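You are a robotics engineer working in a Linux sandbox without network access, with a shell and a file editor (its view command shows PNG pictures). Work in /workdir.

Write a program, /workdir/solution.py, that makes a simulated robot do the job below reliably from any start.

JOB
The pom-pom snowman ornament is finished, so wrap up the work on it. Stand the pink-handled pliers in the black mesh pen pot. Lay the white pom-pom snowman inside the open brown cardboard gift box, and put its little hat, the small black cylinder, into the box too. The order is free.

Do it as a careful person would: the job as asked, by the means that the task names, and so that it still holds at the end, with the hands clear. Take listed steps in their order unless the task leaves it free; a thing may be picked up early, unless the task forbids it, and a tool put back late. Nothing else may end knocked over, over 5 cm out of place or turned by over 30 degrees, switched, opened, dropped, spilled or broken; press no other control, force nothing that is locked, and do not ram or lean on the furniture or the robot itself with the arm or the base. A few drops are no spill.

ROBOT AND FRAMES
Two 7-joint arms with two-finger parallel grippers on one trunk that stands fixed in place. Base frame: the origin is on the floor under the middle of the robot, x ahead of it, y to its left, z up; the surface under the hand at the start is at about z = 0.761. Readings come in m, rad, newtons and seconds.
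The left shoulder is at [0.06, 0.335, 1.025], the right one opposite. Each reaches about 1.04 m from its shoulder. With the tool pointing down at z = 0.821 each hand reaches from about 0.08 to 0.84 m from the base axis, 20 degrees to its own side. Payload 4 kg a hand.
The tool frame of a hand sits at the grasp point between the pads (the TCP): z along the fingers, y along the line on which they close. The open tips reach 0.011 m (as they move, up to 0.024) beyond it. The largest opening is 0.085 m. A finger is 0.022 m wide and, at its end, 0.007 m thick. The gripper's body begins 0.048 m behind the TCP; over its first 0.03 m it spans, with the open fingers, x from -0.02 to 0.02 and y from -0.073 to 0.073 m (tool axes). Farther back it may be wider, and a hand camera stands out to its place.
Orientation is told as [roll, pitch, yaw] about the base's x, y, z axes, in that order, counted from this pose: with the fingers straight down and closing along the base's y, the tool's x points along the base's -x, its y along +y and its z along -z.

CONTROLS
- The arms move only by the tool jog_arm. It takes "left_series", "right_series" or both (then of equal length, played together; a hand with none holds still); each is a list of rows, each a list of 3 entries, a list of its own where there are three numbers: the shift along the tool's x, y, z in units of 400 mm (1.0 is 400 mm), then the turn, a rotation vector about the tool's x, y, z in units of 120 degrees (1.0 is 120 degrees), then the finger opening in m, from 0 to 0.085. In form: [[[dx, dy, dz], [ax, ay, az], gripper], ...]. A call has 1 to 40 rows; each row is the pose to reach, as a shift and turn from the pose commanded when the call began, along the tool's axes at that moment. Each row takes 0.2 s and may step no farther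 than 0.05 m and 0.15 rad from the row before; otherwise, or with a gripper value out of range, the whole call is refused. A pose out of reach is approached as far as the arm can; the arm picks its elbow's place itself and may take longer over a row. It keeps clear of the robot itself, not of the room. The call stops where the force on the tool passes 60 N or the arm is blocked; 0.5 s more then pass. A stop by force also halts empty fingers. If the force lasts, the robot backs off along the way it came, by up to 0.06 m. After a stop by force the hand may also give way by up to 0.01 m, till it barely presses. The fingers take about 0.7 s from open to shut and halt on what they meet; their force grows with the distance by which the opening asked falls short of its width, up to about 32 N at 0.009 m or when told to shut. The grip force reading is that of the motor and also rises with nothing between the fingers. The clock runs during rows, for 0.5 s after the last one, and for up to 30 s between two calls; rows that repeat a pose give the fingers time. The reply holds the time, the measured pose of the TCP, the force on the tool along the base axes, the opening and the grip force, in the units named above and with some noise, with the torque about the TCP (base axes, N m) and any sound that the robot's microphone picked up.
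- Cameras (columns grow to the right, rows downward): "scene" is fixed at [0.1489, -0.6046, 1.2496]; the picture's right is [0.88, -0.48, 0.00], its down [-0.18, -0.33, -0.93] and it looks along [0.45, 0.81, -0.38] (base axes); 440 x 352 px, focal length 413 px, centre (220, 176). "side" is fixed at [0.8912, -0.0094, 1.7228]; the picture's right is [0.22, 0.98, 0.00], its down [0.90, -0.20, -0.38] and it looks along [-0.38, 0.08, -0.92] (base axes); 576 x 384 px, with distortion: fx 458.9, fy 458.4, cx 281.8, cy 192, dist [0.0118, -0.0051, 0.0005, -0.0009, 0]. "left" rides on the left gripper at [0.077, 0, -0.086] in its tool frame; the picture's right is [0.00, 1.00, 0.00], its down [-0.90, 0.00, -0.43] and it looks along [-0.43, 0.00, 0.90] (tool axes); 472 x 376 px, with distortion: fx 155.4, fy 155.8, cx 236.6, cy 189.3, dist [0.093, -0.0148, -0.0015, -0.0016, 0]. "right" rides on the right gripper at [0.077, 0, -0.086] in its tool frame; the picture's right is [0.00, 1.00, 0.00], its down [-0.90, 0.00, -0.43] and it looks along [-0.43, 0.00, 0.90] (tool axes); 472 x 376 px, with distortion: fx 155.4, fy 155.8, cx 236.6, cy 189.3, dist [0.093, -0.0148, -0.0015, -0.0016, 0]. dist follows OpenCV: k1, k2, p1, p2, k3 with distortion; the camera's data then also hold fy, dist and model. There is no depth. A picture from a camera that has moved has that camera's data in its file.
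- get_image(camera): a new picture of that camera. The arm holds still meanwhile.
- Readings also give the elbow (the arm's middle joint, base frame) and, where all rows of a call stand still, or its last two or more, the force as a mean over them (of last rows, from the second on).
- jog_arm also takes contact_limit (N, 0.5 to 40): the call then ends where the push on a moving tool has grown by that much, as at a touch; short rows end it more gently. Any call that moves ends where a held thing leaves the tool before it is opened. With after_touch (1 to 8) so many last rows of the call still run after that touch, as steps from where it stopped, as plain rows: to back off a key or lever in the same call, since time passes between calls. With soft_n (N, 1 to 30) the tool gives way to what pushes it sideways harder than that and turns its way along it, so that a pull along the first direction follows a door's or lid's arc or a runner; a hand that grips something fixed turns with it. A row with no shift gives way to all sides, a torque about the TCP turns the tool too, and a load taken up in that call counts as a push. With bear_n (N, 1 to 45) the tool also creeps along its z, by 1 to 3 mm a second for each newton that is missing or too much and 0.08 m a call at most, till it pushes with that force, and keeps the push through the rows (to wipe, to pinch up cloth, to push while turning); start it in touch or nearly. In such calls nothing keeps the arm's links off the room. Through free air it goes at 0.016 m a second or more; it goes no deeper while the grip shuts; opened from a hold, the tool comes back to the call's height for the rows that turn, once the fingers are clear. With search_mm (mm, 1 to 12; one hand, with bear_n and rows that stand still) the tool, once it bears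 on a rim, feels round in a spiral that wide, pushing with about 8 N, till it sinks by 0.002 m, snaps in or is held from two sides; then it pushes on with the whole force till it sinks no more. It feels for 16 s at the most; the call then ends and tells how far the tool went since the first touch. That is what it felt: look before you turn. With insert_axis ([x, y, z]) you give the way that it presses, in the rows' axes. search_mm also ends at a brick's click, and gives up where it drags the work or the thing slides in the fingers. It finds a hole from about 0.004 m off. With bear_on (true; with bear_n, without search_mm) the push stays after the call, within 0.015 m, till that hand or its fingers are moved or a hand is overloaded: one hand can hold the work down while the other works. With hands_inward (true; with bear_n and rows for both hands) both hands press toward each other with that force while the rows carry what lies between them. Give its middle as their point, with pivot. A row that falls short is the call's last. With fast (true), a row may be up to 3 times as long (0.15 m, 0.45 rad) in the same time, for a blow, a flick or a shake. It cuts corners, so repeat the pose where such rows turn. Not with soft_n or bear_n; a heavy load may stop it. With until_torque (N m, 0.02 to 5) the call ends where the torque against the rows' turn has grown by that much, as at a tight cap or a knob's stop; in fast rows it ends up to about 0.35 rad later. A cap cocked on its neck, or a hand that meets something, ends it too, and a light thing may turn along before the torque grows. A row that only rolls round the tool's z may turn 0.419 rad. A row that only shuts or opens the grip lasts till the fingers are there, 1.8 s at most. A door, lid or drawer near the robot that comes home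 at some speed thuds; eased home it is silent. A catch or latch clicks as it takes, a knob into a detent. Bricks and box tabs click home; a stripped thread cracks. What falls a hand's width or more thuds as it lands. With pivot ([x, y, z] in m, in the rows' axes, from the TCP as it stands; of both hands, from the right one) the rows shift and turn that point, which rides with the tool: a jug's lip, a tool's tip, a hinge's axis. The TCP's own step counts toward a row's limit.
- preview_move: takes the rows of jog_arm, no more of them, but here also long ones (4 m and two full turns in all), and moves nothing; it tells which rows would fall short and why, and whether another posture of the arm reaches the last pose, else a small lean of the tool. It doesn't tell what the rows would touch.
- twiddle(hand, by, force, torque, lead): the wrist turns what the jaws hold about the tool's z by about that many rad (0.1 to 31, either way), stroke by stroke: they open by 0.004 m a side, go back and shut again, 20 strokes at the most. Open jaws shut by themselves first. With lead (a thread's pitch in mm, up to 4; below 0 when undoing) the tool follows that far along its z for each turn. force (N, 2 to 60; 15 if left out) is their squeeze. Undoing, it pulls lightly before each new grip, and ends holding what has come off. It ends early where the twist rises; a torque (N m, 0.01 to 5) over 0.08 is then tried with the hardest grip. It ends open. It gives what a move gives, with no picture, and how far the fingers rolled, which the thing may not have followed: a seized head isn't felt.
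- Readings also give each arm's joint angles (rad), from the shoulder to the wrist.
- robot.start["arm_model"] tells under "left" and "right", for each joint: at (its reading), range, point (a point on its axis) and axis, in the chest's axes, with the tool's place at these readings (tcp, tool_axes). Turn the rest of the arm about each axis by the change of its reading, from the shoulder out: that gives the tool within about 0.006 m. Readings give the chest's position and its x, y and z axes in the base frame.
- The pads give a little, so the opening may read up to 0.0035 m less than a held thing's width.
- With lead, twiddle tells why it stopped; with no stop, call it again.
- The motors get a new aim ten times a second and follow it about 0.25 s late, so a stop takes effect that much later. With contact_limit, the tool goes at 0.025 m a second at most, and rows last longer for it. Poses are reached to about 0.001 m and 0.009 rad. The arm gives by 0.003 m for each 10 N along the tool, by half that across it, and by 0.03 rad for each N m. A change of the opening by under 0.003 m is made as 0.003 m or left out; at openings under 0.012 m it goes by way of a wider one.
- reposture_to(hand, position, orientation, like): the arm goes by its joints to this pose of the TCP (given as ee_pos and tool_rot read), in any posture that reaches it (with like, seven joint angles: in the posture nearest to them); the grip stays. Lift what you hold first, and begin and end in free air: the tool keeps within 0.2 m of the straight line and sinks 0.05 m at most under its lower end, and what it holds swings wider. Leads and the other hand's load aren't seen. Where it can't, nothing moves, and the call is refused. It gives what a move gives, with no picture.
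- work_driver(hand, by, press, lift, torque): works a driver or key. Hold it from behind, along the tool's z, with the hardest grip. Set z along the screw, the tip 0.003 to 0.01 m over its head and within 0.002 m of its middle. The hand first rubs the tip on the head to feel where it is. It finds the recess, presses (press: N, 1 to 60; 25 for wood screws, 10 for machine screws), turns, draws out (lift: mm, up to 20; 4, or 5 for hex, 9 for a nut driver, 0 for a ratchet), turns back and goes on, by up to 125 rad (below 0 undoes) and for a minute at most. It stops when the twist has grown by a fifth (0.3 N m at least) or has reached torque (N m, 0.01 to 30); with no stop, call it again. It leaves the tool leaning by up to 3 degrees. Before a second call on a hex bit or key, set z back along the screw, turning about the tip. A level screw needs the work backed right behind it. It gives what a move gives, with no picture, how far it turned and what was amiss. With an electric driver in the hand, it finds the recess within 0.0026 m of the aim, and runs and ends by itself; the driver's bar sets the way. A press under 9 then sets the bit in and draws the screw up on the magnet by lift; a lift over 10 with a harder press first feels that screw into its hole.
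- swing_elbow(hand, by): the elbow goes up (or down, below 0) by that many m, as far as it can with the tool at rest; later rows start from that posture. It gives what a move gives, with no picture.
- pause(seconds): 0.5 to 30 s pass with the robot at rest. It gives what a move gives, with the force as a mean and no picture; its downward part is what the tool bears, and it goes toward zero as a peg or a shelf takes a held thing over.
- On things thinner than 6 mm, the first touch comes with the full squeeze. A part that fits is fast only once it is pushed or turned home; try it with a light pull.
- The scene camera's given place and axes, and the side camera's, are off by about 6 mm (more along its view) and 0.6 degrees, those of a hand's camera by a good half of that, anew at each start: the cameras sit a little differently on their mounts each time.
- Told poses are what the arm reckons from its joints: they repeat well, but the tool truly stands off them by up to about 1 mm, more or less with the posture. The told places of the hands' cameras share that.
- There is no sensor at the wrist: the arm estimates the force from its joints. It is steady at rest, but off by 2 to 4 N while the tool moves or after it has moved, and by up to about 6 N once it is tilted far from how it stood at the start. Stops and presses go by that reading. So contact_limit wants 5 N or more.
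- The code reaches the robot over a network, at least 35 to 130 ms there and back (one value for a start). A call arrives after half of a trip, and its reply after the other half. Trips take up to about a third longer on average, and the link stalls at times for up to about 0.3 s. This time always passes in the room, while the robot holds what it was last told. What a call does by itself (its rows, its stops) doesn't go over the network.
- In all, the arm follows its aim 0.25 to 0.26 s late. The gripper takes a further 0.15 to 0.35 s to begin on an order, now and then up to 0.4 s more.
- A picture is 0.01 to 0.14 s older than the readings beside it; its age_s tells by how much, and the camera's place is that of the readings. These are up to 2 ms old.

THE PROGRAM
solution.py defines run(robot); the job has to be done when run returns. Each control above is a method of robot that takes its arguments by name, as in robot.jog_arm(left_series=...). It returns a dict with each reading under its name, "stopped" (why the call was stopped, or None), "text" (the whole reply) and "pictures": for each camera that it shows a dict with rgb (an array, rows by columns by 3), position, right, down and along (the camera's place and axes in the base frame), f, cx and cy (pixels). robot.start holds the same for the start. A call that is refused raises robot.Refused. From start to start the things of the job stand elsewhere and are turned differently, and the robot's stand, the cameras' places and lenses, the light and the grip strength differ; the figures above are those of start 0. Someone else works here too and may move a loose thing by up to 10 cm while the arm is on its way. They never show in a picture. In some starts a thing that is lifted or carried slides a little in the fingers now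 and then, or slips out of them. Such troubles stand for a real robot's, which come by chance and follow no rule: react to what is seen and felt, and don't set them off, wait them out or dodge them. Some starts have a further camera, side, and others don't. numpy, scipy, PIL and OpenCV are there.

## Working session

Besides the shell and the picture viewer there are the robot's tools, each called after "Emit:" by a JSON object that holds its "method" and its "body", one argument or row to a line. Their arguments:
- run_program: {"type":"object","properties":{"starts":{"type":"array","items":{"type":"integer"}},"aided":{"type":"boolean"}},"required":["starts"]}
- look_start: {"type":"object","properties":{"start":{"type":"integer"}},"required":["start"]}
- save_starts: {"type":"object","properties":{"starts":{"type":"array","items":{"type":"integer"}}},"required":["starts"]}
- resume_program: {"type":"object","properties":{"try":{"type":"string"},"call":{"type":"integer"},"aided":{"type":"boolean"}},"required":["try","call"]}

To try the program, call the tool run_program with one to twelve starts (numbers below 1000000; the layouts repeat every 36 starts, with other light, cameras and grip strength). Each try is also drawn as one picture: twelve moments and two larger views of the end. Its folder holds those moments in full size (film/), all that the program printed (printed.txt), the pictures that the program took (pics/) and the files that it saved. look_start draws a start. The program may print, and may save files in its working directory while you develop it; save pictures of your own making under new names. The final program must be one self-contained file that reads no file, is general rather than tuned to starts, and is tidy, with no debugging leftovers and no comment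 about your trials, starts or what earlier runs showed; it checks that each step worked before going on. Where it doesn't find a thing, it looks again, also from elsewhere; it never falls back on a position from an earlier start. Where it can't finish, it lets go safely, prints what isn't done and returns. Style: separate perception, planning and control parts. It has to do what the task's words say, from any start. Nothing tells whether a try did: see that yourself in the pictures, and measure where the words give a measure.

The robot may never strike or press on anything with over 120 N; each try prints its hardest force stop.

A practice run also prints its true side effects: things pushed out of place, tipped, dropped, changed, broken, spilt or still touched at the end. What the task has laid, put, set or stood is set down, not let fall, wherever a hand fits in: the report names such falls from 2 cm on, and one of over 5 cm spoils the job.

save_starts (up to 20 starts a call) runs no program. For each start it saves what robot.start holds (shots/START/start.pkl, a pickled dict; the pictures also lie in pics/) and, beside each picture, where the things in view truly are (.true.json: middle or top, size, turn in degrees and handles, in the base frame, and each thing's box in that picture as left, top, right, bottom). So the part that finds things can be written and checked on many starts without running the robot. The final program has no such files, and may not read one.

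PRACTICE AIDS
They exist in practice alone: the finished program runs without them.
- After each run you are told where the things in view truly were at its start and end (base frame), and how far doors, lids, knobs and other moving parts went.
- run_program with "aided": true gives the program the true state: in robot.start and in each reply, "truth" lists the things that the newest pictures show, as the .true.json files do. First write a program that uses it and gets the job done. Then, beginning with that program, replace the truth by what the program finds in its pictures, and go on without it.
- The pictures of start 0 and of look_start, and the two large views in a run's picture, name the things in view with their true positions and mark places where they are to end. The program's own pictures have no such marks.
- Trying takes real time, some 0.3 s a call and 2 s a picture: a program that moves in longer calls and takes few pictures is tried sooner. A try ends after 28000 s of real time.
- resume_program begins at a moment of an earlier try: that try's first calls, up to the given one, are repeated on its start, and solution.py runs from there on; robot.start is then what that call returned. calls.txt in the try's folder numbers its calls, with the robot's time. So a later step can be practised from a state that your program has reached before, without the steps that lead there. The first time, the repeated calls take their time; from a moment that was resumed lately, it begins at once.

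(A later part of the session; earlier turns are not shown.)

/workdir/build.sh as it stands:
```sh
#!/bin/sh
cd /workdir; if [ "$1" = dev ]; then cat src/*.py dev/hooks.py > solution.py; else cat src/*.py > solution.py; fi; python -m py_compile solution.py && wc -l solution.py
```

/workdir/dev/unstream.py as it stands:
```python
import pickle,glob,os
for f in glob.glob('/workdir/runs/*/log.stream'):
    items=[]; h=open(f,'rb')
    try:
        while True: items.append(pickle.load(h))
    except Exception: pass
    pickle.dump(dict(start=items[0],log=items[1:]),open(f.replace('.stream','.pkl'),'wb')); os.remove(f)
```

```bash
cd /workdir && cat src/20_views.py src/21_calibration.py
```

```text
# ======================================================================================
# Perception
# ======================================================================================

def ramp(values, zero, one):
    """0 at one threshold, 1 at the other, linear between."""
    return np.clip((values - zero) / (one - zero), 0, 1).astype(np.float32)


def blur(image, sigma):
    return cv2.GaussianBlur(image, (0, 0), sigma)


def disc(radius):
    reach = int(np.ceil(radius))
    steps = np.arange(-reach, reach + 1)
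    return (np.hypot(*np.meshgrid(steps, steps)) <= radius + 0.01).astype(np.uint8)


class Grid:
    """Square cells over a part of the table; rows run along x, columns along y."""

    def __init__(self, low, high, cell):
        self.low, self.cell = np.array(low[:2], float), cell
        xs, ys = (np.arange(a, b, cell) for a, b in zip(self.low, high))
        self.xy = np.stack(np.meshgrid(xs, ys, indexing="ij"), axis=-1)
        self.shape = self.xy.shape[:2]

    @classmethod
    def around(cls, centre, reach, cell):
        return cls(centre[:2] - reach, centre[:2] + reach, cell)

    def plane(self, z):
        return np.dstack([self.xy, np.full(self.shape, z)])

    def index(self, points):
        cells = np.rint((points[..., :2] - self.low) / self.cell).astype(int)
        return tuple(np.clip(cells[..., k], 0, self.shape[k] - 1) for k in (0, 1))


class View:
    """An undistorted picture, its camera's place, and what each pixel looks like."""

    def __init__(self, name, picture, mounts, robot_parts, tints):
        self.name, self.mounts = name, mounts
        axes = np.array([picture["right"], picture["down"], picture["along"]]).T
        self.told_pose = frame(picture["position"], Rotation.from_matrix(axes).as_matrix())
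        self.focal = np.array([picture["f"], picture.get("fy", picture["f"])])
        self.centre = np.array([picture["cx"], picture["cy"]]) - 0.5
        lens = np.array([[self.focal[0], 0, self.centre[0]], [0, self.focal[1], self.centre[1]], [0, 0, 1]])
        self.shape = picture["rgb"].shape[:2]
        source = cv2.initUndistortRectifyMap(lens, np.array(picture.get("dist", np.zeros(5)), float), None,
                                             lens, self.shape[::-1], cv2.CV_32FC1)
        rgb = cv2.remap(np.float32(picture["rgb"]), *source, cv2.INTER_LINEAR, None, cv2.BORDER_REPLICATE)
        framed = cv2.remap(np.ones(self.shape, np.uint8), *source, cv2.INTER_NEAREST) > 0
        margin = disc(5 if name in SIDES else 7)
        self.clear = framed & ~cv2.dilate(self.mask(robot_parts), margin).astype(bool)
        cues = colour_cues(rgb, paper_colour(self, rgb, tints))
        self.light = np.float16(cues.pop("light"))
        self._packed = {name: zlib.compress(np.uint8(np.rint(255 * cue)), 1) for name, cue in cues.items()}

    def cue(self, *names):
        """From 0 to 1: how much each pixel looks like any of some materials."""
        cues = (np.frombuffer(zlib.decompress(self._packed[name]), np.uint8).reshape(self.shape) for name in names)
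        return functools.reduce(np.maximum, cues, np.uint8(0)) / np.float32(255)

    def through(self, opening):
        """The same view, cut down to what shows through an opening."""
        view = copy.copy(self)
        view.clear = self.clear & (self.mask([opening]) > 0)
        return view

    @property
    def pose(self):
        return self.told_pose @ self.mounts[self.name]

    def project(self, points):
        """Pixels of points; those behind the camera land far outside the picture."""
        pose = self.pose
        local = (points - pose[:3, 3]) @ pose[:3, :3]
        return np.clip(local[..., :2] / np.maximum(local[..., 2:], 0.005) * self.focal, -2e4, 2e4) + self.centre

    def rays(self, pixels):
        """Directions of pixels in the camera's frame."""
        flat = (pixels - self.centre) / self.focal
        return np.concatenate([flat, np.ones(flat.shape[:-1] + (1,))], axis=-1)

    def depth(self, points):
        return (points - self.pose[:3, 3]) @ self.pose[:3, 2]

    def scale(self, point):
        """Pixels to the metre at a point."""
        return self.focal[0] / max(self.depth(point), 0.05)

    def sample(self, image, points):
        """The image's values at a table of points, 0 outside the picture."""
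        return cv2.remap(np.float32(image), np.float32(self.project(points)), None, cv2.INTER_LINEAR)

    def mask(self, parts):
        """The pixels covered by convex parts."""
        mask = np.zeros(self.shape, np.uint8)
        for part in parts:
            if self.depth(part).max() > 0.02:
                outline = cv2.convexHull(np.float32(self.project(part)))
                cv2.fillConvexPoly(mask, np.int32(np.rint(outline * 16)), 1, shift=4)
        return mask


def distinct(views, apart):
    """The first of the views from each viewpoint."""
    chosen = []
    for view in views:
        if all(np.linalg.norm(view.told_pose[:3, 3] - other.told_pose[:3, 3]) > apart for other in chosen):
            chosen.append(view)
    return chosen


def best_views(views, place, count, apart):
    """The views that show a place best, from viewpoints that lie apart."""
    around = place + circle(0.04, count=8)[None]
    merits = {view: view.sample(view.clear, around).mean() * min(view.scale(place), 1000) for view in views}
    return distinct(sorted((view for view in reversed(views) if merits[view] > 0), key=merits.get, reverse=True),
                    apart)[:count]


def robot_parts(readings, models, camera):
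    """Convex parts of both arms, as far as they can hide something from this camera."""
    parts = []
    for side, model in models.items():
        tool = tool_pose(readings, side)
        hand = gripper_parts(min(readings[side + "_grip_width"], FULL_OPENING))
        parts += [carry(tool, part) for part in hand + ([] if camera == side else WRIST_PARTS)]
        if camera != side:
            joints = model.chain(np.array(readings[side + "_joint angles"]))[1][1::2]
            parts += [np.r_[a + sphere(0.075, 30), b + sphere(0.075, 30)] for a, b in zip(joints, joints[1:])]
    return parts


WORK_AREA = (0.15, -0.50), (1.15, 0.95)


def paper_colour(view, rgb, tints):
    """The colour of the paper that covers the table; tints collects what this camera made of it."""
    plane = Grid((0.30, -0.30), (0.95, 0.80), 0.008).plane(TABLE_Z)
    colours = view.sample(blur(rgb, 1.0), plane)[view.sample(view.clear, plane) > 0.99] + 1
    colours = colours[colours.max(axis=1) < 1.5 * colours.min(axis=1)]
    brightness, tint = 180.0, np.ones(3)
    if len(colours) > 50:
        colours = colours[colours.mean(axis=1) >= 0.6 * np.percentile(colours.mean(axis=1), 90)]
        brightness = np.median(colours.mean(axis=1))
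        tint = np.median(colours / colours.mean(axis=1, keepdims=True), axis=0)
        if brightness * tint.max() < 240:
            tints.append(tint)
    return np.float32(brightness * (np.median(tints, axis=0) if tints else tint))


def colour_cues(rgb, paper):
    """Maps from 0 to 1 that tell how much each pixel looks like each material."""
    logs = np.log((rgb + 6) / (paper + 6))
    light = logs.mean(axis=2)
    smooth = blur(logs, 0.7)
    warm, yellow = smooth[..., 0] - smooth[..., 1], smooth[..., 1] - smooth[..., 2]
    hue = yellow / np.maximum(warm, 0.1)
    tint = blur(warm + yellow, 0.8)
    grey = ramp(np.hypot(warm, yellow), 0.40, 0.22)
    white, cool = grey * ramp(blur(light, 2.0), -1.1, -0.8), ramp(tint, -0.015, -0.045)
    dark = ramp(light, -0.25, -0.65) * grey
    lines = ramp(blur(cv2.morphologyEx(light, cv2.MORPH_BLACKHAT, disc(7)), 0.8), 0.12, 0.45) * grey
    fine = blur(light, 0.6)
    speckle = np.minimum(blur(cv2.morphologyEx(fine, cv2.MORPH_TOPHAT, disc(3.5)), 2.0),
                         blur(cv2.morphologyEx(fine, cv2.MORPH_BLACKHAT, disc(3.5)), 2.0))
    cues = dict(
        light=light,
        brown=(np.minimum(ramp(yellow, 0.08, 0.22), ramp(warm, 0.03, 0.11))
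               * ramp(hue, 0.6, 0.85) * ramp(warm, 0.70, 0.55)),
        pink=ramp(warm, 0.15, 0.50) * ramp(hue, -0.15, -0.35),
        red=ramp(warm, 0.35, 0.70) * ramp(np.abs(hue), 0.40, 0.25),
        orange=ramp(warm, 0.30, 0.55) * ramp(hue, 0.25, 0.45) * ramp(light, -0.9, -0.7),
        black=ramp(light, -0.55, -1.00) * grey,
        mesh=np.maximum(dark, lines),
        wire=np.maximum(lines, dark - cv2.erode(dark, disc(3))),
        woolly=white * cool * ramp(speckle, 0.004, 0.012),
        fluffy=white * np.maximum(cool * ramp(speckle, 0.008, 0.022),
                                  ramp(tint, 0.15, 0.08) * ramp(speckle, 0.035, 0.060)),
        gaudy=ramp(tint, 0.05, 0.10),
        glare=ramp(blur(rgb.max(axis=2), 1.5), 225, 245),
    )
    coloured = ramp(np.hypot(warm, yellow), 0.12, 0.25)
    cues["clutter"] = np.maximum(coloured, cues["black"]) * np.where(warm > 0.1, ramp(hue, -0.3, -0.1), 1)
    cues["pale"] = 1 - np.maximum(cues["brown"], cues["black"])
    cues["bare"] = (1 - coloured) * ramp(light, -0.8, -0.5)
    return cues


class Calibration:
    """Corrects how the cameras sit on their mounts, so that their views of the table agree."""

    GRID = Grid(*WORK_AREA, 0.0015)
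    MARK_Z = TABLE_Z + 0.004
    PARTNERS = 12       # earlier views that each new one is compared with
    VIEWS = 24          # that are enough

    def __init__(self, cameras):
        self.cameras = list(cameras)
        self.mounts = {name: np.eye(4) for name in cameras}
        self.spread = np.array([[0.003, 0.003, 0.006] + [0.35 * DEG] * 3 if name in SIDES else
                                [0.005, 0.005, 0.010] + [0.6 * DEG] * 3 for name in cameras])
        self.flats, self.matches, self.count = [], [], 0

    def _flatten(self, view):
        """The view laid flat on the table with its contrast evened out, and where it is of use."""
        plane = self.GRID.plane(self.MARK_Z)
        pixel_size = np.maximum(view.depth(plane), 0) ** 1.5 / view.focal[0] / np.sqrt(view.pose[2, 3] - TABLE_Z)
        usable = (view.sample(view.clear, plane) > 0.99) & (pixel_size < 0.0045)
        light = blur(view.sample(view.light, plane), 1.3)
        image = np.uint8(np.clip(128 + 350 * (light - blur(light, 5)), 0, 255))
        return image, cv2.erode(np.uint8(usable), disc(10))

    def _sightings(self, view, pose, cells):
        """Camera number, told camera pose and ray for cells of a view that was flattened from a pose."""
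        points = np.c_[self.GRID.low + cells[:, ::-1] * self.GRID.cell, np.full(len(cells), self.MARK_Z)]
        return (np.full(len(cells), self.cameras.index(view.name)),
                np.repeat(view.told_pose[None], len(cells), axis=0), carry(np.linalg.inv(pose), points))

    def learn(self, views):
        if self.count < self.VIEWS:
            self.count += len(views)
            for view in views:
                self._match(view)
            self._solve()

    def _match(self, view):
        """Finds the view's marks on the table again in earlier views."""
        image, usable = self._flatten(view)
        corners = cv2.goodFeaturesToTrack(image, 200, 0.02, 10, mask=usable, blockSize=9)
        if corners is None:
            return
        for other, other_pose, other_image, other_usable in self.flats:
            marks = corners[other_usable[tuple(corners[:, 0, ::-1].astype(int).T)] > 0, 0]
            if len(marks) == 0:
                continue
            found = cv2.calcOpticalFlowPyrLK(image, other_image, marks, None, maxLevel=1)[0]
            back = cv2.calcOpticalFlowPyrLK(other_image, image, found, None, maxLevel=1)[0]
            good = (np.linalg.norm(back - marks, axis=1) < 0.5) & (np.linalg.norm(found - marks, axis=1) < 20)
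            for k in np.flatnonzero(good):
                patches = (cv2.getRectSubPix(image, (21, 21), marks[k].tolist()),
                           cv2.getRectSubPix(other_image, (21, 21), found[k].tolist()))
                good[k] = cv2.matchTemplate(*patches, cv2.TM_CCOEFF_NORMED)[0, 0] > 0.8
            if good.any():
                self.matches.append(self._sightings(view, view.pose, marks[good])
                                    + self._sightings(other, other_pose, found[good]))
        self.flats = self.flats[1 - self.PARTNERS:] + [(view, view.pose, image, usable)]

    def _mounts(self, values):
        return np.array([frame(step[:3], turn(step[3:])) for step in values.reshape(-1, 6) * self.spread])

    def _on_table(self, values, cameras, told_poses, rays):
        poses = told_poses @ self._mounts(values)[cameras]
        directions = np.einsum("nij,nj->ni", poses[:, :3, :3], rays)
        slopes = directions[:, :2] / -directions[:, 2:]
        return poses[:, :2, 3] + slopes * (poses[:, 2:3, 3] - self.MARK_Z), slopes

    def _solve(self):
        """Robust least squares; a mark's unknown height only shifts it along the parallax."""
        if not self.matches:
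            return
        columns = [np.concatenate(column) for column in zip(*self.matches)]
        values = np.zeros(self.spread.size)
        parallax = self._on_table(values, *columns[:3])[1] - self._on_table(values, *columns[3:])[1]
        amount = np.linalg.norm(parallax, axis=1)
        along = parallax / np.maximum(amount, 1e-6)[:, None]

        def gaps(values):
            gap = self._on_table(values, *columns[:3])[0] - self._on_table(values, *columns[3:])[0]
            return np.r_[gap[:, 0] * along[:, 1] - gap[:, 1] * along[:, 0], np.sum(gap * along, axis=1)]

        base = gaps(values)
        slopes = np.array([gaps(step) - base for step in np.eye(len(values))]).T
        for tolerance in np.geomspace(0.008, 0.001, 30):
            scale = np.r_[np.full(len(amount), tolerance), np.hypot(tolerance, 0.005 * amount)]
            weighted = 0.2 * slopes.T / (scale ** 2 + (base + slopes @ values) ** 2)
            values = -np.linalg.solve(weighted @ slopes + np.eye(len(values)), weighted @ base)
        self.mounts.update(zip(self.cameras, self._mounts(values)))
```

```bash
cd /workdir && cat src/22_fit.py
```

```text
@dataclass
class Kind:
    """What a thing looks like: convex parts in its own frame, by colour cue; the first cue is the main one."""
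    layers: dict
    solid: list             # convex parts that a hand has to keep clear of
    rest: float             # height of its frame over what it lies on
    headings: np.ndarray
    covers: tuple           # cues of what may stand in front of it
    enough: float = 0.5     # the least agreement at which it counts as found
    badge: float = 0.4      # how much of the agreement hangs on the second cue
    spread: float = 0.0     # the angle by which the pliers stand open
    meshed: bool = False    # whether half-transparent walls join its parts

    @property
    def points(self):
        return np.concatenate(self.solid)

    @property
    def middle(self):
        return (self.points.min(axis=0) + self.points.max(axis=0)) / 2


def handle_parts(spread):
    lines = [(np.c_[HANDLE_LINE * [1, side], np.zeros(len(HANDLE_LINE))] - PLIERS_PIVOT) @ turn(side * spread / 2 * UP)
             + PLIERS_PIVOT for side in (1, -1)]
    bead = sphere(HANDLE_RADIUS, 30)
    return [np.r_[a + bead, b + bead] for line in lines for a, b in zip(line, line[1:])]


def pliers_kind(spread):
    handles = handle_parts(spread)
    return Kind({"pink": handles, "black": [PLIERS_JAWS]}, handles + [PLIERS_HEAD, PLIERS_JAWS],
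                PLIERS_HEAD[:, 2].max(), np.arange(0, 360, 10) * DEG, ("brown", "red"), 0.50, spread=spread)


def rim_parts():
    rings = np.stack([circle(radius, z, 16) for radius in (POT_RADIUS - 0.003, POT_RADIUS)
                      for z in (POT_HEIGHT - 0.005, POT_HEIGHT)], axis=1)
    return list(np.concatenate([rings, np.roll(rings, 1, axis=0)], axis=1))


def wall_parts():
    (x, y), heights = BOX_SIZE[:2] / 2, (0, BOX_SIZE[2])
    return [wall for side in (1, -1) for wall in (cuboid((side * x, side * (x - BOX_WALL)), (-y, y), heights),
                                                  cuboid((-x, x), (side * y, side * (y - BOX_WALL)), heights))]


def ball_parts(fluff):
    return [centre + sphere(radius + fluff) for centre, radius in zip(BALL_CENTRES, BALL_RADII)]


HAT_PART = cylinder(HAT_RADIUS, -HAT_HEIGHT / 2, HAT_HEIGHT / 2)
POT_BASE = cylinder(POT_RADIUS, 0, POT_FLOOR)
PLIERS_HEAD = cuboid((-0.047, -0.015), (-0.010, 0.010), (-0.005, 0.005))
PLIERS_JAWS = np.r_[PLIERS_HEAD[4:], cuboid((0,), (-0.003, 0.003), (-0.003, 0.003))]
FLAT_DISC = cylinder(0.019, 0, 0.002)
YARN_RADIUS = 0.046
YARN_BALL = sphere(YARN_RADIUS)
ROUND = np.zeros(1)
KINDS = {
    "box": Kind({"brown": [np.concatenate(wall_parts())]}, wall_parts(),
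                0.0, np.arange(0, 180, 15) * DEG, ("fluffy", "red", "black", "pink"), 0.60),
    "pot": Kind({"mesh": [POT_BASE], "wire": rim_parts()}, [POT_BASE] + rim_parts(),
                0.0, ROUND, ("brown", "red", "pink"), 0.42, badge=0.8, meshed=True),
    "pliers": pliers_kind(0.0),
    "snowman": Kind({"fluffy": ball_parts(FLUFF), "orange": [NOSE + sphere(0.004, 30)]}, ball_parts(0),
                    BALL_RADII[0], np.arange(0, 360, 20) * DEG, ("gaudy", "glare"), 0.38, badge=0.3),
    "hat": Kind({"black": [HAT_PART]}, [HAT_PART], HAT_HEIGHT / 2, ROUND, ("brown", "red", "pink"), 0.50),
}
FORMS = {name: [kind] for name, kind in KINDS.items()}
FORMS["pliers"] += [pliers_kind(spread) for spread in np.arange(4, 39, 4) * DEG]
YARN = Kind({"woolly": [YARN_BALL]}, [YARN_BALL], YARN_RADIUS, ROUND, ("brown", "red", "glare"))
LOOKALIKES = {"hat": Kind({"black": [FLAT_DISC]}, [FLAT_DISC], 0.0, ROUND, KINDS["hat"].covers), "snowman": YARN}
UPPER_HANDLES = [part for part in handle_parts(0.0) if part[:, 0].mean() < -0.09]
STANDING_PLIERS = Kind({"pink": UPPER_HANDLES}, UPPER_HANDLES, 0.0, KINDS["pliers"].headings, ("red",), 0.40)
IN_BOX = {
    "hat": replace(KINDS["hat"], covers=()),
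    "snowman": replace(KINDS["snowman"], layers={"pale": ball_parts(FLUFF)}, covers=(), enough=0.45),
}
BOX_OPENING = cuboid(*np.outer(BOX_SIZE[:2] / 2 - BOX_WALL, (-1, 1)), BOX_SIZE[2:])
CONTAINERS = {"hat": "box", "snowman": "box", "pliers": "pot"}


def silhouette(outlines, shape):
    """The share of each pixel that convex point sets cover."""
    mask = np.zeros(shape, np.uint8)
    for points in np.int32(np.rint(outlines * 16)):
        cv2.fillConvexPoly(mask, cv2.convexHull(points), 255, cv2.LINE_AA, 4)
    return mask / np.float32(255)


def uncovered(view, kind):
    """Where a view would show this kind of thing if it were there."""
    return view.clear * (1 - view.cue(*kind.covers))


class Patch:
    """The part of a view around a thing, ready for comparing poses of that thing with it."""

    def __init__(self, view, kind, pose):
        self.view, self.kind = view, kind
        self.parts = {cue: np.array(parts) for cue, parts in kind.layers.items()}
        pixels = view.project(carry(pose, kind.points))
        self.scale = view.scale(carry(pose, kind.middle))
        margin, size = 0.03 * self.scale + 3, np.array(view.shape[::-1])
        self.corner = np.clip(pixels.min(axis=0) - margin, 0, size - 2).astype(int)
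        end = np.clip(pixels.max(axis=0) + margin, self.corner + 2, size).astype(int)
        window = np.s_[self.corner[1]:end[1], self.corner[0]:end[0]]
        self.clear, in_sight = np.float32(view.clear[window]), uncovered(view, kind)[window]
        found = {cue: view.cue(cue)[window] for cue in self.parts}
        self.pros = {cue: found[cue] * self.clear for cue in self.parts}
        self.cons = {cue: (1 - found[cue]) * in_sight for cue in self.parts}
        self.gains = {cue: blur(self.pros[cue] - self.cons[cue], 1.2) for cue in self.parts}

    def _outlines(self, pose, cue):
        return self.view.project(carry(pose, self.parts[cue])) - self.corner

    def score(self, pose):
        """Pixels that speak for a pose, less those that speak against it."""
        return sum(np.vdot(silhouette(self._outlines(pose, cue), gain.shape), gain)
                   for cue, gain in self.gains.items())

    def belies(self, pose):
        """Whether a good part of the thing's place is in sight and shows little of its main colour."""
        cue = next(iter(self.parts))
        inside = silhouette(self._outlines(pose, cue), self.clear.shape)
        return np.vdot(inside, self.cons[cue] - 3 * self.pros[cue]) > 0.2 * inside.sum()

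    def _nudged(self, outlines, cue):
        """Outlines shifted by the pixel or two that a camera's place may be off."""
        gain = self.gains[cue]
        scores = cv2.matchTemplate(np.pad(gain, 2), silhouette(outlines, gain.shape), cv2.TM_CCORR)
        return outlines + np.subtract(cv2.minMaxLoc(scores)[3], 2)

    def judge(self, pose):
        """How much of the thing is in sight, and how well its colours fill its outline and end there."""
        sights, contrasts, badge = [], [], self.kind.badge
        walls = self.view.project(carry(pose, self.kind.points))[None] - self.corner
        walls = silhouette(walls[:int(self.kind.meshed)], self.clear.shape)
        for cue, pros in self.pros.items():
            outlines = self._nudged(self._outlines(pose, cue), cue)
            inside = silhouette(outlines, self.clear.shape)
            core = inside * blur(inside, 1.2) ** 3
            around = (cv2.dilate(inside, disc(max(2.5, 0.008 * self.scale)))
                      * (1 - cv2.dilate(np.maximum(inside, walls), disc(1))))
            framed = np.mean((outlines >= 0).all(axis=-1) & (outlines < self.clear.shape[::-1]).all(axis=-1))
            seen, seen_around = np.vdot(core, pros + self.cons[cue]), np.vdot(around, self.clear)
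            sights.append(framed * seen / (core.sum() + 0.1))
            contrasts.append(np.vdot(core, pros) / (seen + 0.1) - np.vdot(around, pros) / (seen_around + 1))
        if len(sights) == 1:
            return sights[0], contrasts[0]
        return sights[0] * (1 - badge * (1 - sights[1])), contrasts[0] * (1 - badge * sights[1] * (1 - contrasts[1]))


SLIDE, RISE, LOOSE = [0, 1, 5], [0, 1, 2, 5], [0, 1, 2, 3, 4, 5]    # of three shifts and three turns
BETWEEN_PADS = [0, 2, 4]


def fit(kind, views, pose, free=SLIDE, about=None, stiffness=0.01):
    """The pose nearby at which the thing's outline suits the views best.

    It is free to shift and turn along some axes of a frame, by default upright ones at its middle.
    """
    patches = [patch for patch in (Patch(view, kind, pose) for view in views) if patch.clear.any()]
    about = frame(carry(pose, kind.middle)) if about is None else about
    relative, reach = np.linalg.inv(about) @ pose, np.ptp(kind.points, axis=0).max() / 2
    free = [axis for axis in free if axis < 3 or len(kind.headings) > 1]

    def posed(values):
        step = np.zeros(6)
        step[free] = values
        return about @ frame(step[:3], turn(step[3:] / reach)) @ relative

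    def cost(values):
        moved = posed(values)
        return np.sum(stiffness * (1000 * values) ** 2) - sum(patch.score(moved) for patch in patches)

    values = np.zeros(len(free))
    for size in (0.006, 0.002):
        simplex = values + size * np.r_[np.zeros((1, len(free))), np.eye(len(free))]
        values = optimize.minimize(cost, values, method="Nelder-Mead",
                                   options=dict(initial_simplex=simplex, xatol=size / 8, fatol=np.inf)).x
    return posed(values)


def evidence(kind, views, pose):
    return sum(Patch(view, kind, pose).score(pose) for view in views)


def fit_form(forms, kind, views, pose, free=SLIDE):
    """Like fit, for a thing that has several forms; gives the form that suits best and its pose."""
    pose = fit(kind, views, pose, free)
    for _ in forms[1:]:
        best = max(forms, key=lambda form: evidence(form, views, pose) * (1 - 0.3 * form.spread))
        if best is kind:
            break
        kind, pose = best, fit(best, views, pose, free)
    return kind, pose


def fit_held(name, views, tool, expected):
    """Like fit, for a thing between the pads; the heavy jaws of the pliers may have swung far down."""
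    kind = KINDS[name]
    if name != "pliers":
        return fit(kind, views, expected, BETWEEN_PADS, tool, stiffness=1.0)
    hinge, swings = tool @ frame(0.008 * UP), np.arange(-60, 61, 5)
    poses = hinge @ frame(rotation=turn(np.outer(swings * DEG, [0, 1, 0]))) @ np.linalg.inv(hinge) @ expected
    scores = [evidence(kind, views, pose) for pose in poses] - np.abs(swings)
    return fit(kind, views, poses[np.argmax(scores)], LOOSE, hinge, stiffness=np.array([2, 1, 2, 0.3, 0.3, 0.3]))


def displacement(kind, before, after):
    """How far a thing's points lie apart in two poses, on average."""
    return np.linalg.norm(carry(after, kind.points) - carry(before, kind.points), axis=1).mean()


def agreement(kind, views, pose):
    """From 0 to 1: how well the views that have the thing in sight bear out this pose."""
    patches = [Patch(view, kind, pose) for view in views]
    sight, contrast = np.reshape([patch.judge(pose) for patch in patches], (-1, 2)).T
    weights = sight ** 2 * np.minimum([patch.scale / 500 for patch in patches], 1) ** 2
    return np.sum(weights * contrast) / (np.sum(weights) + 0.05)


def witnesses(kind, views, pose):
    """From how many viewpoints a thing is seen in this pose."""
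    verdicts = {view: Patch(view, kind, pose).judge(pose) for view in views}
    return len(distinct([view for view, (sight, contrast) in verdicts.items()
                         if sight > 0.4 and contrast > 0.6 * kind.enough], 0.10))


def shows_both_balls(views, pose):
    """Whether head and body of a snowman each look fluffy in one view at least."""
    cores = [(centre + sphere(0.8 * radius))[None] for centre, radius in zip(carry(pose, BALL_CENTRES), BALL_RADII)]
    return all(any(view.sample(view.cue("fluffy") * view.clear, core).mean() > 0.6 for view in views)
               for core in cores)


def consensus(views, cue, plane, kind=None):
    """The mean of a cue over the views that see each point of a plane, sharper views counting more."""
    total, seen = 0, 0
    for view in views:
        weight = np.minimum(view.focal[0] / np.maximum(view.depth(plane), 0.05) / 500, 1.5) ** 2
        found = view.cue(cue) * view.clear
        total = total + weight * view.sample(found, plane)
        seen = seen + weight * view.sample(np.maximum(found, uncovered(view, kind)) if kind else view.clear, plane)
    return np.float32(total / (seen + 0.2))


def guesses(kind, views, base, count):
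    """The likeliest poses of a thing that lies at a height, found by its outline from above."""
    grid, half = Grid(*WORK_AREA, 0.003), 40
    poses = [frame(UP * (base + kind.rest), turn(angle * UP)) @ frame(kind.middle * [-1, -1, 0])
             for angle in kind.headings]
    scores = np.zeros((len(poses),) + grid.shape, np.float32)
    for weight, (cue, parts) in zip((1.0, 0.25), kind.layers.items()):
        found = consensus(views, cue, grid.plane(base + kind.rest + np.mean(parts, axis=(0, 1))[2]), kind)
        for score, pose in zip(scores, poses):
            inside = silhouette(carry(pose, parts)[..., 1::-1] / grid.cell + half, (2 * half + 1,) * 2)
            around = cv2.dilate(inside, disc(4)) - cv2.dilate(inside, disc(1))
            score += weight * cv2.filter2D(found, -1, inside / inside.sum() - around / around.sum())
    results = []
    for _ in range(count):
        k, i, j = np.unravel_index(scores.argmax(), scores.shape)
        results.append(shifted(poses[k], np.r_[grid.xy[i, j], 0]))
        alike = np.abs(wrap(kind.headings - kind.headings[k])) < 60 * DEG
        scores[alike, max(i - 10, 0):i + 11, max(j - 10, 0):j + 11] = -1
    return results
```

```bash
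cd /workdir && cat src/23_scene.py; cat dev/hooks.py dev/brief.py dev/resume.py dev/per.py
```

```text
def standing_poses(pot):
    """Ways in which the pliers can stand in the pot, jaws down."""
    toward, slant, spin = combinations(np.arange(0, 360, 30), (12, 26), (-30, 0, 30)).T * DEG
    tips = pot[:3, 3] + POT_FLOOR * UP - 0.11 * (slant - 12 * DEG)[:, None] * level(toward)
    return frame(tips, yaw_pitch_roll(toward, np.pi / 2 + slant, spin))


def is_inside(name, pose, container):
    """Whether a thing in this pose is where the job wants it."""
    local = np.linalg.inv(container) @ pose
    if name == "pliers":
        waist = carry(local, [-0.09, 0, 0])
        return np.hypot(*waist[:2]) < POT_RADIUS and waist[2] < POT_HEIGHT + 0.015 and local[2, 0] < -0.7
    centres = carry(local, BALL_CENTRES if name == "snowman" else np.zeros((1, 3)))
    return bool((np.abs(centres) < BOX_SIZE * [0.5, 0.5, 0.9]).all())


@dataclass
class Load:
    """The thing in a hand."""
    name: str
    side: str
    in_hand: np.ndarray     # its pose in the tool frame
    astray: bool = False    # whether the hand's camera last showed that it is not there


class Scene:
    """All that has been seen so far, and where the things of the job are believed to be."""

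    MEMORY = 16         # views that a search draws on
    MOVED = 0.008       # a smaller shift is put down to the cameras
    ON_TABLE, ON_TOP = (0.0,), (0.012, 0.030, 0.050, 0.070)     # heights at which things are looked for

    def __init__(self, cameras, models):
        self.models, self.calibration = models, Calibration(cameras)
        self.tints = {name: [] for name in cameras}
        self.views, self.poses, self.load = [], {}, None
        self.kinds = dict(KINDS)                # the form that each thing is in
        self.since = dict.fromkeys(KINDS, 0)    # first view taken after each thing last moved
        self.last_places = {}

    def add(self, pictures, readings):
        """Takes in pictures of one moment; gives their views."""
        views = [View(name, picture, self.calibration.mounts, robot_parts(readings, self.models, name),
                      self.tints[name]) for name, picture in pictures.items()]
        if self.load:
            self._follow_load(views, tool_pose(readings, self.load.side))
        self.calibration.learn(views)
        self.views += views
        return views

    def _follow_load(self, views, tool):
        """Sees how the load sits between the pads, then blanks it out of the views."""
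        load, kind = self.load, KINDS[self.load.name]
        slender = load.name == "pliers"     # a small turn in the hand takes their tip a long way
        for view in (view for view in views if view.name == load.side):
            expected = tool @ load.in_hand
            pose = fit_held(load.name, views, tool, expected)
            matches = agreement(kind, views, pose) > (0.7 if slender else 1) * kind.enough
            load.astray = not matches and (slender or Patch(view, kind, pose).belies(pose))
            if matches and displacement(kind, expected, pose) > (0.5 if slender else 1) * self.MOVED:
                load.in_hand = np.linalg.inv(tool) @ pose
        for view in views:
            parts = [carry(tool @ load.in_hand, part) for parts in kind.layers.values() for part in parts]
            view.clear &= cv2.dilate(view.mask(parts), disc(5)) == 0

    def forget(self, name, keep=0):
        """A thing has moved; only the last few views may still show it."""
        if name in self.poses:
            self.last_places[name] = carry(self.poses.pop(name), KINDS[name].middle)
        self.since[name], self.kinds[name] = len(self.views) - keep, KINDS[name]

    def take(self, name, side, in_hand):
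        self.forget(name)
        self.load = Load(name, side, in_hand)

    def part_with(self, tool):
        """The load has left the hand."""
        self.forget(self.load.name)
        self.last_places[self.load.name], self.load = tool[:3, 3], None

    def _best_views(self, name, pose):
        return best_views(self.views[self.since[name]:], carry(pose, KINDS[name].middle), 8, 0.04)

    def is_stowed(self, name):
        container = CONTAINERS.get(name)
        return (name in self.poses and container in self.poses
                and is_inside(name, self.poses[name], self.poses[container]))

    def _is_other_thing(self, name, pose, views):
        """Whether a find is better explained by something else that looks alike."""
        if name not in LOOKALIKES:
            return False
        middle = carry(pose, KINDS[name].middle)
        if "pot" in self.poses and np.linalg.norm((middle - self.poses["pot"][:3, 3])[:2]) < POT_RADIUS + 0.005:
            return True
        if "pliers" in self.poses and np.linalg.norm(middle - carry(self.poses["pliers"], [-0.008, 0, 0])) < 0.015:
            return True
        if name == "snowman" and not shows_both_balls(views, pose):
            return True
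        other = LOOKALIKES[name]
        rival = fit(other, views, frame([*middle[:2], TABLE_Z + other.rest]))
        return (np.linalg.norm((rival[:3, 3] - middle)[:2]) < other.points[:, 0].max()
                and evidence(other, views, rival) > evidence(KINDS[name], views, pose))

    def _settle(self, name):
        """Sharpens a find; it lies flat on the table unless views from several sides clearly speak against that."""
        views = self._best_views(name, self.poses[name])
        kind, pose = fit_form(FORMS[name], self.kinds[name], views, self.poses[name])
        if name in CONTAINERS and len(distinct(views, 0.10)) >= 3:
            flat = fit(kind, views, frame([*pose[:2, 3], TABLE_Z + kind.rest], turn(heading(pose[:3, 0]) * UP)))
            loose = fit(kind, views, pose, LOOSE if name == "pliers" else RISE)
            loose = raised(loose, max(TABLE_Z - lowest(loose, kind.points), 0))
            rise = np.max(carry(loose, kind.points)[:, 2] - carry(flat, kind.points)[:, 2])
            flat_evidence, loose_evidence = evidence(kind, views, flat), evidence(kind, views, loose)
            pose = loose if rise > 0.007 and loose_evidence - flat_evidence > 0.1 * abs(loose_evidence) else flat
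        self.kinds[name], self.poses[name] = kind, pose

    def _find_in_box(self, name, views):
        kind, box = IN_BOX[name], self.poses["box"]
        views = [view.through(carry(box, BOX_OPENING)) for view in best_views(views, box[:3, 3], 6, 0.04)]
        if not views:
            return None
        poses = [fit(kind, views, guess) for guess in guesses(kind, views, box[2, 3] + BOX_FLOOR, 2)]
        pose = max(poses, key=lambda pose: evidence(kind, views, pose))
        return pose if agreement(kind, views, pose) > kind.enough and is_inside(name, pose, box) else None

    def _find_in_pot(self, name, views):
        kind, pot = STANDING_PLIERS, self.poses["pot"]
        views, poses = best_views(views, pot[:3, 3] + POT_HEIGHT * UP, 6, 0.04), standing_poses(pot)
        if not views:
            return None
        patches = [Patch(view, kind, pose) for view in views for pose in poses[::24]]
        pose = max(poses, key=lambda pose: sum(patch.score(pose) for patch in patches))
        pose = fit(kind, views, pose, LOOSE, stiffness=0.1)
        return pose if agreement(kind, views, pose) > kind.enough and is_inside(name, pose, pot) else None

    def _find_at(self, name, views, rises):
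        """The best find at some heights over the table, as form and pose; an unlikely one needs more witnesses."""
        on_table, last_place = rises == self.ON_TABLE, self.last_places.get(name)
        anchor = self.poses["box"][:3, 3] if last_place is None and "box" in self.poses else last_place
        free = SLIDE if on_table else RISE if name == "hat" else LOOSE
        best, best_merit = None, KINDS[name].enough
        for form, rise in itertools.product(FORMS[name][::4], rises):
            for guess in guesses(form, views, TABLE_Z + rise, 5 if on_table and form is KINDS[name] else 2):
                near = best_views(views, carry(guess, form.middle), 10, 0.04)
                if not near or agreement(form, near, guess) < 0.3 * form.enough:
                    continue
                kind, pose = fit_form(FORMS[name], form, near, guess, free)
                distance = 0 if anchor is None else np.linalg.norm((carry(pose, kind.middle) - anchor)[:2])
                likely = name == "box" or last_place is not None and distance < 0.18
                merit = agreement(kind, near, pose) - 0.6 * max(distance - 0.35, 0)
                if (merit > best_merit and witnesses(kind, near, pose) >= (3 if not on_table else 1 if likely else 2)
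                        and not self._is_other_thing(name, pose, near)):
                    best, best_merit = (kind, pose), merit
        return best

    def search(self, name):
        """Looks for a thing in the views taken since it last moved; tells whether it was found."""
        views, container = self.views[self.since[name]:], CONTAINERS.get(name)
        if not views:
            return False
        if container in self.poses:
            pose = self._find_in_box(name, views) if container == "box" else self._find_in_pot(name, views)
            if pose is not None:
                self.poses[name] = pose
                return True
        views = views[-self.MEMORY:]
        find = self._find_at(name, views, self.ON_TABLE)
        if find is None and container and len(distinct(views, 0.10)) >= 3:
            find = self._find_at(name, views, self.ON_TOP)
        if find is not None:
            self.kinds[name], self.poses[name] = find
            self._settle(name)
        return find is not None

    def examine(self, name):
        """Goes over a find again once it has been seen from close by; tells whether it stands."""
        self._settle(name)
        if self._is_other_thing(name, self.poses[name], self._best_views(name, self.poses[name])):
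            del self.poses[name]
        return name in self.poses

    def sight(self, name, views):
        """The largest share of a thing's place that any of the views shows in some detail."""
        pose = self.poses[name]
        patches = [Patch(view, self.kinds[name], pose) for view in views]
        return max(patch.judge(pose)[0] * (patch.scale > 250) for patch in patches)

    def confirm(self, name, views):
        """Whether new views show a thing where it was; if so, they sharpen its pose."""
        kind, before = self.kinds[name], self.poses[name]
        merit, now = agreement(kind, views, before), fit(kind, views, before)
        gone = merit < 0.4 * kind.enough and (name in CONTAINERS.values()
                                              or any(Patch(view, kind, before).belies(before) for view in views))
        if gone or (displacement(kind, before, now) > self.MOVED and agreement(kind, views, now) > merit + 0.15):
            return False
        self.poses[name] = fit(kind, self._best_views(name, before), before)
        return True

    def review(self, views):
        """Checks the known things against new views; gives the names of those that are no longer in place."""
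        moved = []
        for name in [name for name in self.poses if not self.is_stowed(name)]:
            if self.sight(name, views) < 0.45 or self.confirm(name, views):
                continue
            contents = [thing for thing in CONTAINERS if CONTAINERS[thing] == name and self.is_stowed(thing)]
            for thing in [name] + contents:
                self.forget(thing, keep=len(views))
            self.search(name)
            moved.append(name)
        return moved

    def heights(self, grid, without):
        """How high things stand over each cell (0 where nothing does), where thin clutter lies, and bare paper."""
        views = best_views(self.views, np.r_[grid.xy.mean(axis=(0, 1)), TABLE_Z], 12, 0.12)
        heights, known = np.zeros(grid.shape, np.float32), np.zeros(grid.shape, np.uint8)
        for name, pose in self.poses.items():
            kind = self.kinds[name]
            known |= footprint(grid, carry(pose, np.r_[PLIERS_HEAD, PLIERS_JAWS] if name == "pliers" else kind.points))
            for part in [] if name in without else kind.solid:
                stamp(heights, grid, carry(pose, part))

        def hull(cue, rise, least, thickness=0.0, kind=None):
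            filled = np.uint8(consensus(views, cue, grid.plane(TABLE_Z + rise), kind) > least)
            return cv2.morphologyEx(filled, cv2.MORPH_OPEN, disc(thickness / 2 / grid.cell))

        def widened(cells, distance):
            return cv2.dilate(cells, disc(distance / grid.cell))

        for rise in np.arange(0.024, 0.11, 0.012):
            np.maximum(heights, hull("red", rise, 0.7, 0.006) * (TABLE_Z + rise + 0.006), out=heights)
        yarn = hull("woolly", YARN_RADIUS, 0.45, 0.05, YARN) & (widened(known, 0.004) == 0)
        yarn = cv2.morphologyEx(yarn, cv2.MORPH_OPEN, disc(0.025 / grid.cell))
        np.maximum(heights, widened(yarn, 0.006) * (TABLE_Z + 2 * YARN_RADIUS), out=heights)
        beyond_table = widened(hull("clutter", 0.0, 0.5, 0.10), 0.02)
        box_shadow = hull("brown", 0.006, 0.3) & widened(known, 0.04)
        open_table = (widened(known | box_shadow, 0.005) | beyond_table) == 0
        lumps = hull("clutter", 0.010, 0.75, 0.016) & open_table
        np.maximum(heights, lumps * (TABLE_Z + 0.018), out=heights)
        return heights, hull("clutter", 0.003, 0.35) & open_table, hull("bare", 0.0, 0.6)


def footprint(grid, points):
    cells = (points[:, 1::-1] - grid.low[::-1]) / grid.cell
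    mask = np.zeros(grid.shape, np.uint8)
    return cv2.fillConvexPoly(mask, cv2.convexHull(np.int32(np.rint(cells))), 1)


def stamp(heights, grid, part):
    """Raises a height map to the top of a convex part."""
    levels = np.linspace(part[:, 2].mean(), part[:, 2].max(), 6)
    for low, high in zip(np.r_[0, levels[1:]], levels[1:]):
        np.maximum(heights, footprint(grid, part[part[:, 2] >= low]) * np.float32(high), out=heights)



# ---- development only ----
import pickle as _pk, copy as _copy, time as _time, traceback as _tb, sys as _sys
import faulthandler as _fh, resource as _rs; _FH=open('fault.log','w'); _fh.enable(_FH); _ST=open('log.stream','wb')
_LOG=[]; _TRUTH={}; _F=open('calls.log','w'); _STATE={'t':0}
_NAMES={'box':'gift box','pot':'pen pot','pliers':'cutting pliers','snowman':'pom-pom snowman','hat':'toy hat crown'}
def _w(*a): print(*a,file=_F,flush=True)
def _r(a,n=0): return np.round(np.array(a,float),n).tolist() if n else np.rint(np.array(a,float)).astype(int).tolist()
def _note(reply):
    for t in reply.get('truth') or []:
        if ('top' in t and t['name']=='gift box') or t['name']=='pipe cleaner': continue
        _TRUTH[t['name']]={k:v for k,v in t.items() if k!='box'}
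def _who():
    return '/'.join(f.name for f in _tb.extract_stack() if f.name in('survey','locate','pick','place','recover','lay_down','use','rise','let_go'))
_call=Rig.call
def _logged(self,control,**a):
    r=_call(self,control,**a); _note(r)
    if control!='get_image':
        h=a.get('hand') or ('left' if 'left_series' in a else 'right'); _STATE['t']=r['t']
        _w('%.0f'%r['t'],_who(),h[0],len(a.get(h+'_series',[])),'G' if 'contact_limit' in a else '',_r(np.array(r[h+'_ee_pos'])*1e3),_r(np.array(r[h+'_tool_rot'])/DEG),'q',_r(r[h+'_joint angles'],1),'F',_r(r[h+'_ft_force']),'w',r[h+'_grip_width'],r[h+'_grasp_force'],r['stopped'] or '',' '.join(l for l in r['text'].split('\n') if 'sound' in l or 'heard' in l or 'short' in l))
    return r
Rig.call=_logged
_add=Scene.add
def _logged_add(self,pictures,readings):
    e=dict(pics={k:dict(v) for k,v in pictures.items()},readings={k:v for k,v in readings.items() if k not in('pictures','truth','text','arm_model')},truth=dict(_TRUTH),tag=_who(),t=_STATE['t'],
           poses=dict(self.poses),load=self.load and dict(vars(self.load)),since=dict(self.since))
    _LOG.append(0); _pk.dump(e,_ST); _ST.flush(); v=_add(self,pictures,readings); s=''
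    if self.load:
        d=self.load.in_hand@np.linalg.inv(e['load']['in_hand'])
        k=KINDS[self.load.name]; vs=[View(n,p,self.calibration.mounts,robot_parts(readings,self.models,n),list(self.tints[n])) for n,p in pictures.items() if n==self.load.side]
        P=tool_pose(readings,self.load.side); s='load %s seen %s merit %.2f slid %.0f d%s %s'%(self.load.name,not self.load.astray,agreement(k,vs,P@self.load.in_hand),1e3*displacement(k,self.load.in_hand,e['load']['in_hand']),_r((self.load.in_hand-e['load']['in_hand'])[:3,3]*1e3),_r(turn_vector(d[:3,:3])/DEG))
    _w('   look',len(_LOG)-1,list(pictures),s); _FH.write('%d %d\n'%(len(_LOG)-1,_rs.getrusage(0).ru_maxrss//1024)); _FH.flush(); return v
Scene.add=_logged_add
_confirm=Scene.confirm
def _logged_confirm(self,name,views):
    b=self.poses[name]; s=self.sight(name,views); ok=_confirm(self,name,views); k=self.kinds[name]
    if not ok:
        n=fit(k,views,b); _w('      UNCONFIRMED',name,'sight %.2f agree %.2f shift %.0f'%(s,agreement(k,views,n),1e3*displacement(k,b,n)))
    return ok
Scene.confirm=_logged_confirm
_search=Scene.search
def _logged_search(self,name):
    ok=_search(self,name); t=_TRUTH.get(_NAMES[name],{}).get('centre',[0,0,0]); p=self.poses.get(name)
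    _w('      search',name,len(self.views)-self.since[name],'views',(_r(carry(p,KINDS[name].middle)*1e3),'tilt',_r(np.arccos(np.clip(p[2,2],-1,1))/DEG),'agree %.2f'%agreement(STANDING_PLIERS if name=='pliers' and self.is_stowed(name) else self.kinds[name],self._best_views(name,p),p),*(['spread',_r(self.kinds[name].spread/DEG)] if self.kinds[name].spread else []),'stowed' if self.is_stowed(name) else '') if ok else 'NOT FOUND','true',_r(np.array(t)*1e3)); return ok
Scene.search=_logged_search
_plan=plan_grasp
def plan_grasp(scene,name,*a):
    t=_time.process_time(); g=_plan(scene,name,*a)
    _w('      plan',name,g and (g.side,_r(g.grip.ready*1e3),'tilt',_r(np.arccos(min(1,-g.tool(scene.poses[name])[2,2]))/DEG)),'%.1fs'%(_time.process_time()-t)); return g
_run=run; SETBACKS=Setback
def run(robot):
    _note(robot.start); _pk.dump({k:v for k,v in robot.start.items() if k!='pictures'},_ST); pass
    try: _run(robot)
    finally:
        print('t %.0f looks %d cpu %.0f mem %d'%(_STATE['t'],len(_LOG),_time.process_time(),_rs.getrusage(0).ru_maxrss//1024))
import sys,re,glob
exec(open("/workdir/dev/unstream.py").read())
for d in sorted(glob.glob('/workdir/runs/%s*'%sys.argv[1]),key=lambda d:int(d.split('start')[1])):
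    L=open(d+'/calls.log').read().replace(', ',',').split('\n'); out=[]; mer={}; plans=[]; hold=[]
    for i,l in enumerate(L):
        m=re.search(r'load (\w+) seen (\w+) merit (\S+) slid (\d+)',l)
        if m:
            mer.setdefault(m[1],[]).append((float(m[3]),int(m[4])))
            if m[2]=='False' or int(m[4])>12: out.append(l.strip())
        elif 'UNCONF' in l or 'NOT FOUND' in l: out.append(re.search(r'look \d+',next(x for x in L[i::-1] if 'look' in x))[0]+' '+l.strip())
        elif 'stopped' in l or 'sound' in l or 'heard' in l or 'short' in l: out.append(re.sub(r'q \[.*?\] ','',l)[:190])
        elif l.strip().startswith('plan'): plans.append(re.sub(r"[(')]|tilt|plan | \S+s$",'',l.strip()))
        elif 'search' in l:
            m=re.search(r"search (\w+) .*\(\[(.*?)\].*true \[(.*?)\]",l)
            e=max(abs(int(a)-int(b)) for a,b in zip(m[2].split(','),m[3].split(',')))
            if e>16 and not (m[1]=='pliers' and e<28): out.append(l.strip())
    print('==',d.split('/')[-1],' '.join('%s %.2f-%.2f s%d'%(k[:3],min(v)[0],max(v)[0],max(x[1] for x in v)) for k,v in mer.items()),'|',' ; '.join(plans[1::2]) if len(sys.argv)>2 else '')
    for o in out[:14]: print('   ',o)
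    if len(out)>14: print('    ...',len(out))
# usage: resume.py TRY name...   builds a dev solution that resumes a try and stows only the named things
import sys,pickle,subprocess,numpy as np
subprocess.run(['/workdir/build.sh','dev'])
st=pickle.load(open(f'/workdir/runs/{sys.argv[1]}/log.pkl','rb'))
def plain(o): return {k:plain(v) for k,v in o.items()} if isinstance(o,dict) else np.asarray(o).tolist()
open('/workdir/solution.py','a').write(f'''
_MODEL={plain(st['start']['arm_model'])!r}
_run2=run
def run(robot):
    s=robot.start; s.update(robot.pause(seconds=0.5)); s['arm_model']=_MODEL
    s['pictures']={{c:robot.get_image(camera=c)['pictures'][c] for c in {list(st['log'][0]['pics'])!r}}}
    _stow=Job.stow; Job.stow=lambda self,name: _stow(self,name) if name in {sys.argv[2:]!r} else False
    _run2(robot)
''')
import sys,glob,time,pickle
sys.path.insert(0,'/workdir/dev')
from common import save,tile,label
import common
for f in sorted(glob.glob('/workdir/src/[0-3]*.py')): exec(compile(open(f).read(),f,'exec'))
np.set_printoptions(precision=1,suppress=True,linewidth=220)
_vi=View.__init__
def _vinit(s,name,p,*a):
    _vi(s,name,p,*a); K=np.array([[s.focal[0],0,s.centre[0]],[0,s.focal[1],s.centre[1]],[0,0,1]]); s.rgb=cv2.undistort(p['rgb'],K,np.array(p.get('dist',np.zeros(5)),float))
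View.__init__=_vinit
def logs():
    return sorted(glob.glob('/workdir/runs/007_start1/log.pkl')+glob.glob('/workdir/runs/007_start18/log.pkl')+glob.glob('/workdir/runs/008*/log.pkl'))
def load_views(path):
    L=pickle.load(open(path,'rb')); st=L['start']
    models={s:Kinematics(st,s) for s in SIDES}
    cal=Calibration(st['pictures']); mounts=cal.mounts
    views=[]; tints={n:[] for n in st['pictures']}
    for n,p in st['pictures'].items():
        v=View(n,p,mounts,robot_parts(st,models,n),tints[n]); v.tag='start'; views.append(v)
    for e in L['log']:
        v=View(e['cam'],e['pic'],mounts,robot_parts(e['readings'],models,e['cam']),tints[e['cam']]); v.tag=e['tag']; v.truth=e['truth']; views.append(v)
    return views,cal,L['log'][-1]['truth']
def shown(v):
    im=v.rgb.copy()
    im[~v.clear]=im[~v.clear]*0.7+np.array([0,0,70])
    return im
NAMES={'box':'gift box','pot':'pen pot','pliers':'cutting pliers','snowman':'pom-pom snowman','hat':'toy hat crown','yarn':'yarn ball'}
def true_pose(name,T):
    t=T[NAMES[name]]; c=np.array(t['centre']); k=KINDS[name]
    yaw=t.get('yaw',0)*DEG if name in('box','pliers') else 0
    if name=='snowman':
        yaw=(20 if abs(T['glue gun']['yaw']-48)<10 else -25)*DEG if 'glue gun' in T else 20*DEG
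        c=c-0.018*level(yaw)
    if name=='pliers': c=c+0.078*level(yaw)+0.0098*level(yaw-np.pi/2)
    return frame([c[0],c[1],TABLE_Z+k.rest],turn(yaw*UP))
def err(name,p,T):
    t=true_pose(name,T); m=[-0.12,0,0] if name=='pliers' else [0,0,0]
    d=(carry(p,m)-carry(t,m))
    if name in('pliers','snowman','box'): d=d@t[:3,:3]
    a=wrap(heading(p[:3,0])-heading(t[:3,0]))
    if name=='box': a=wrap(2*a)/2
    return np.r_[d[:2]*1e3,a/DEG]
def draw(v,name,p,im=None,col=(0,255,0),z=2):
    if im is None: im=cv2.resize(shown(v),None,fx=z,fy=z,interpolation=cv2.INTER_CUBIC)
    for part in sum(KINDS[name].layers.values(),[]):
        h=cv2.convexHull(np.float32((v.project(carry(p,part))+.5)*z-.5)); cv2.polylines(im,[np.int32(h*16)],True,col,1,cv2.LINE_AA,4)
    return im
def crop(v,name,p,size=(240,200),z=2,im=None):
    c=(v.project(carry(p,KINDS[name].middle))+.5)*z
    return cv2.getRectSubPix(draw(v,name,p,z=z) if im is None else im,size,np.clip(c,0,2000).tolist())
def load_scene(path,upto=None):
    L=pickle.load(open(path,'rb')); st=L['start']
    sc=Scene(st['pictures'],{s:Kinematics(st,s) for s in SIDES})
    for v in sc.add(st['pictures'],st): v.tag='start'
    for e in L['log']:
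        if upto and not upto(e): break
        sc.add({e['cam']:e['pic']},e['readings'])[0].tag=e['tag']
    return sc,L['log'][-1]['truth'],L
def hmap(sc,grid,without):
    h,c,b=sc.heights(grid,without)
    im=cv2.applyColorMap(np.uint8(np.clip((h-TABLE_Z)/0.11,0,1)*255),cv2.COLORMAP_TURBO)[...,::-1].copy(); im[h==0]=255; im[(c>0)&(h==0)]=90
    return im[::-1,::-1]
class Run:
    def __init__(s,name,calibrate=6):
        L=pickle.load(open(f'/workdir/runs/{name}/log.pkl','rb')); s.name=name; s.log=L['log']; s.start=L['start']
        s.models={k:Kinematics(s.start,k) for k in SIDES}; s.sc=Scene(s.log[0]['pics'],s.models)
        for e in s.log[:calibrate]: s.sc.add(e['pics'],e['readings'])
    def views(s,i):
        e=s.log[i]; vs=[View(n,p,s.sc.calibration.mounts,robot_parts(e['readings'],s.models,n),s.sc.tints[n]) for n,p in e['pics'].items()]
        return vs
    def pose(s,i,name):
        return next(e['poses'][name] for e in s.log[i::-1] if name in e['poses'])
def gray(a): return np.uint8(np.dstack([np.clip(a,0,1)]*3)*255)
def around(v,point,im,half=0.075,size=160):
    c=v.project(np.array(point)); r=half*v.scale(np.array(point)); k=size/2/r
    return cv2.warpAffine(im,np.array([[k,0,size/2-k*c[0]],[0,k,size/2-k*c[1]]]),(size,size),flags=cv2.INTER_CUBIC)
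```

```bash
cd /workdir && ./build.sh dev
```

```text
1898 solution.py
```

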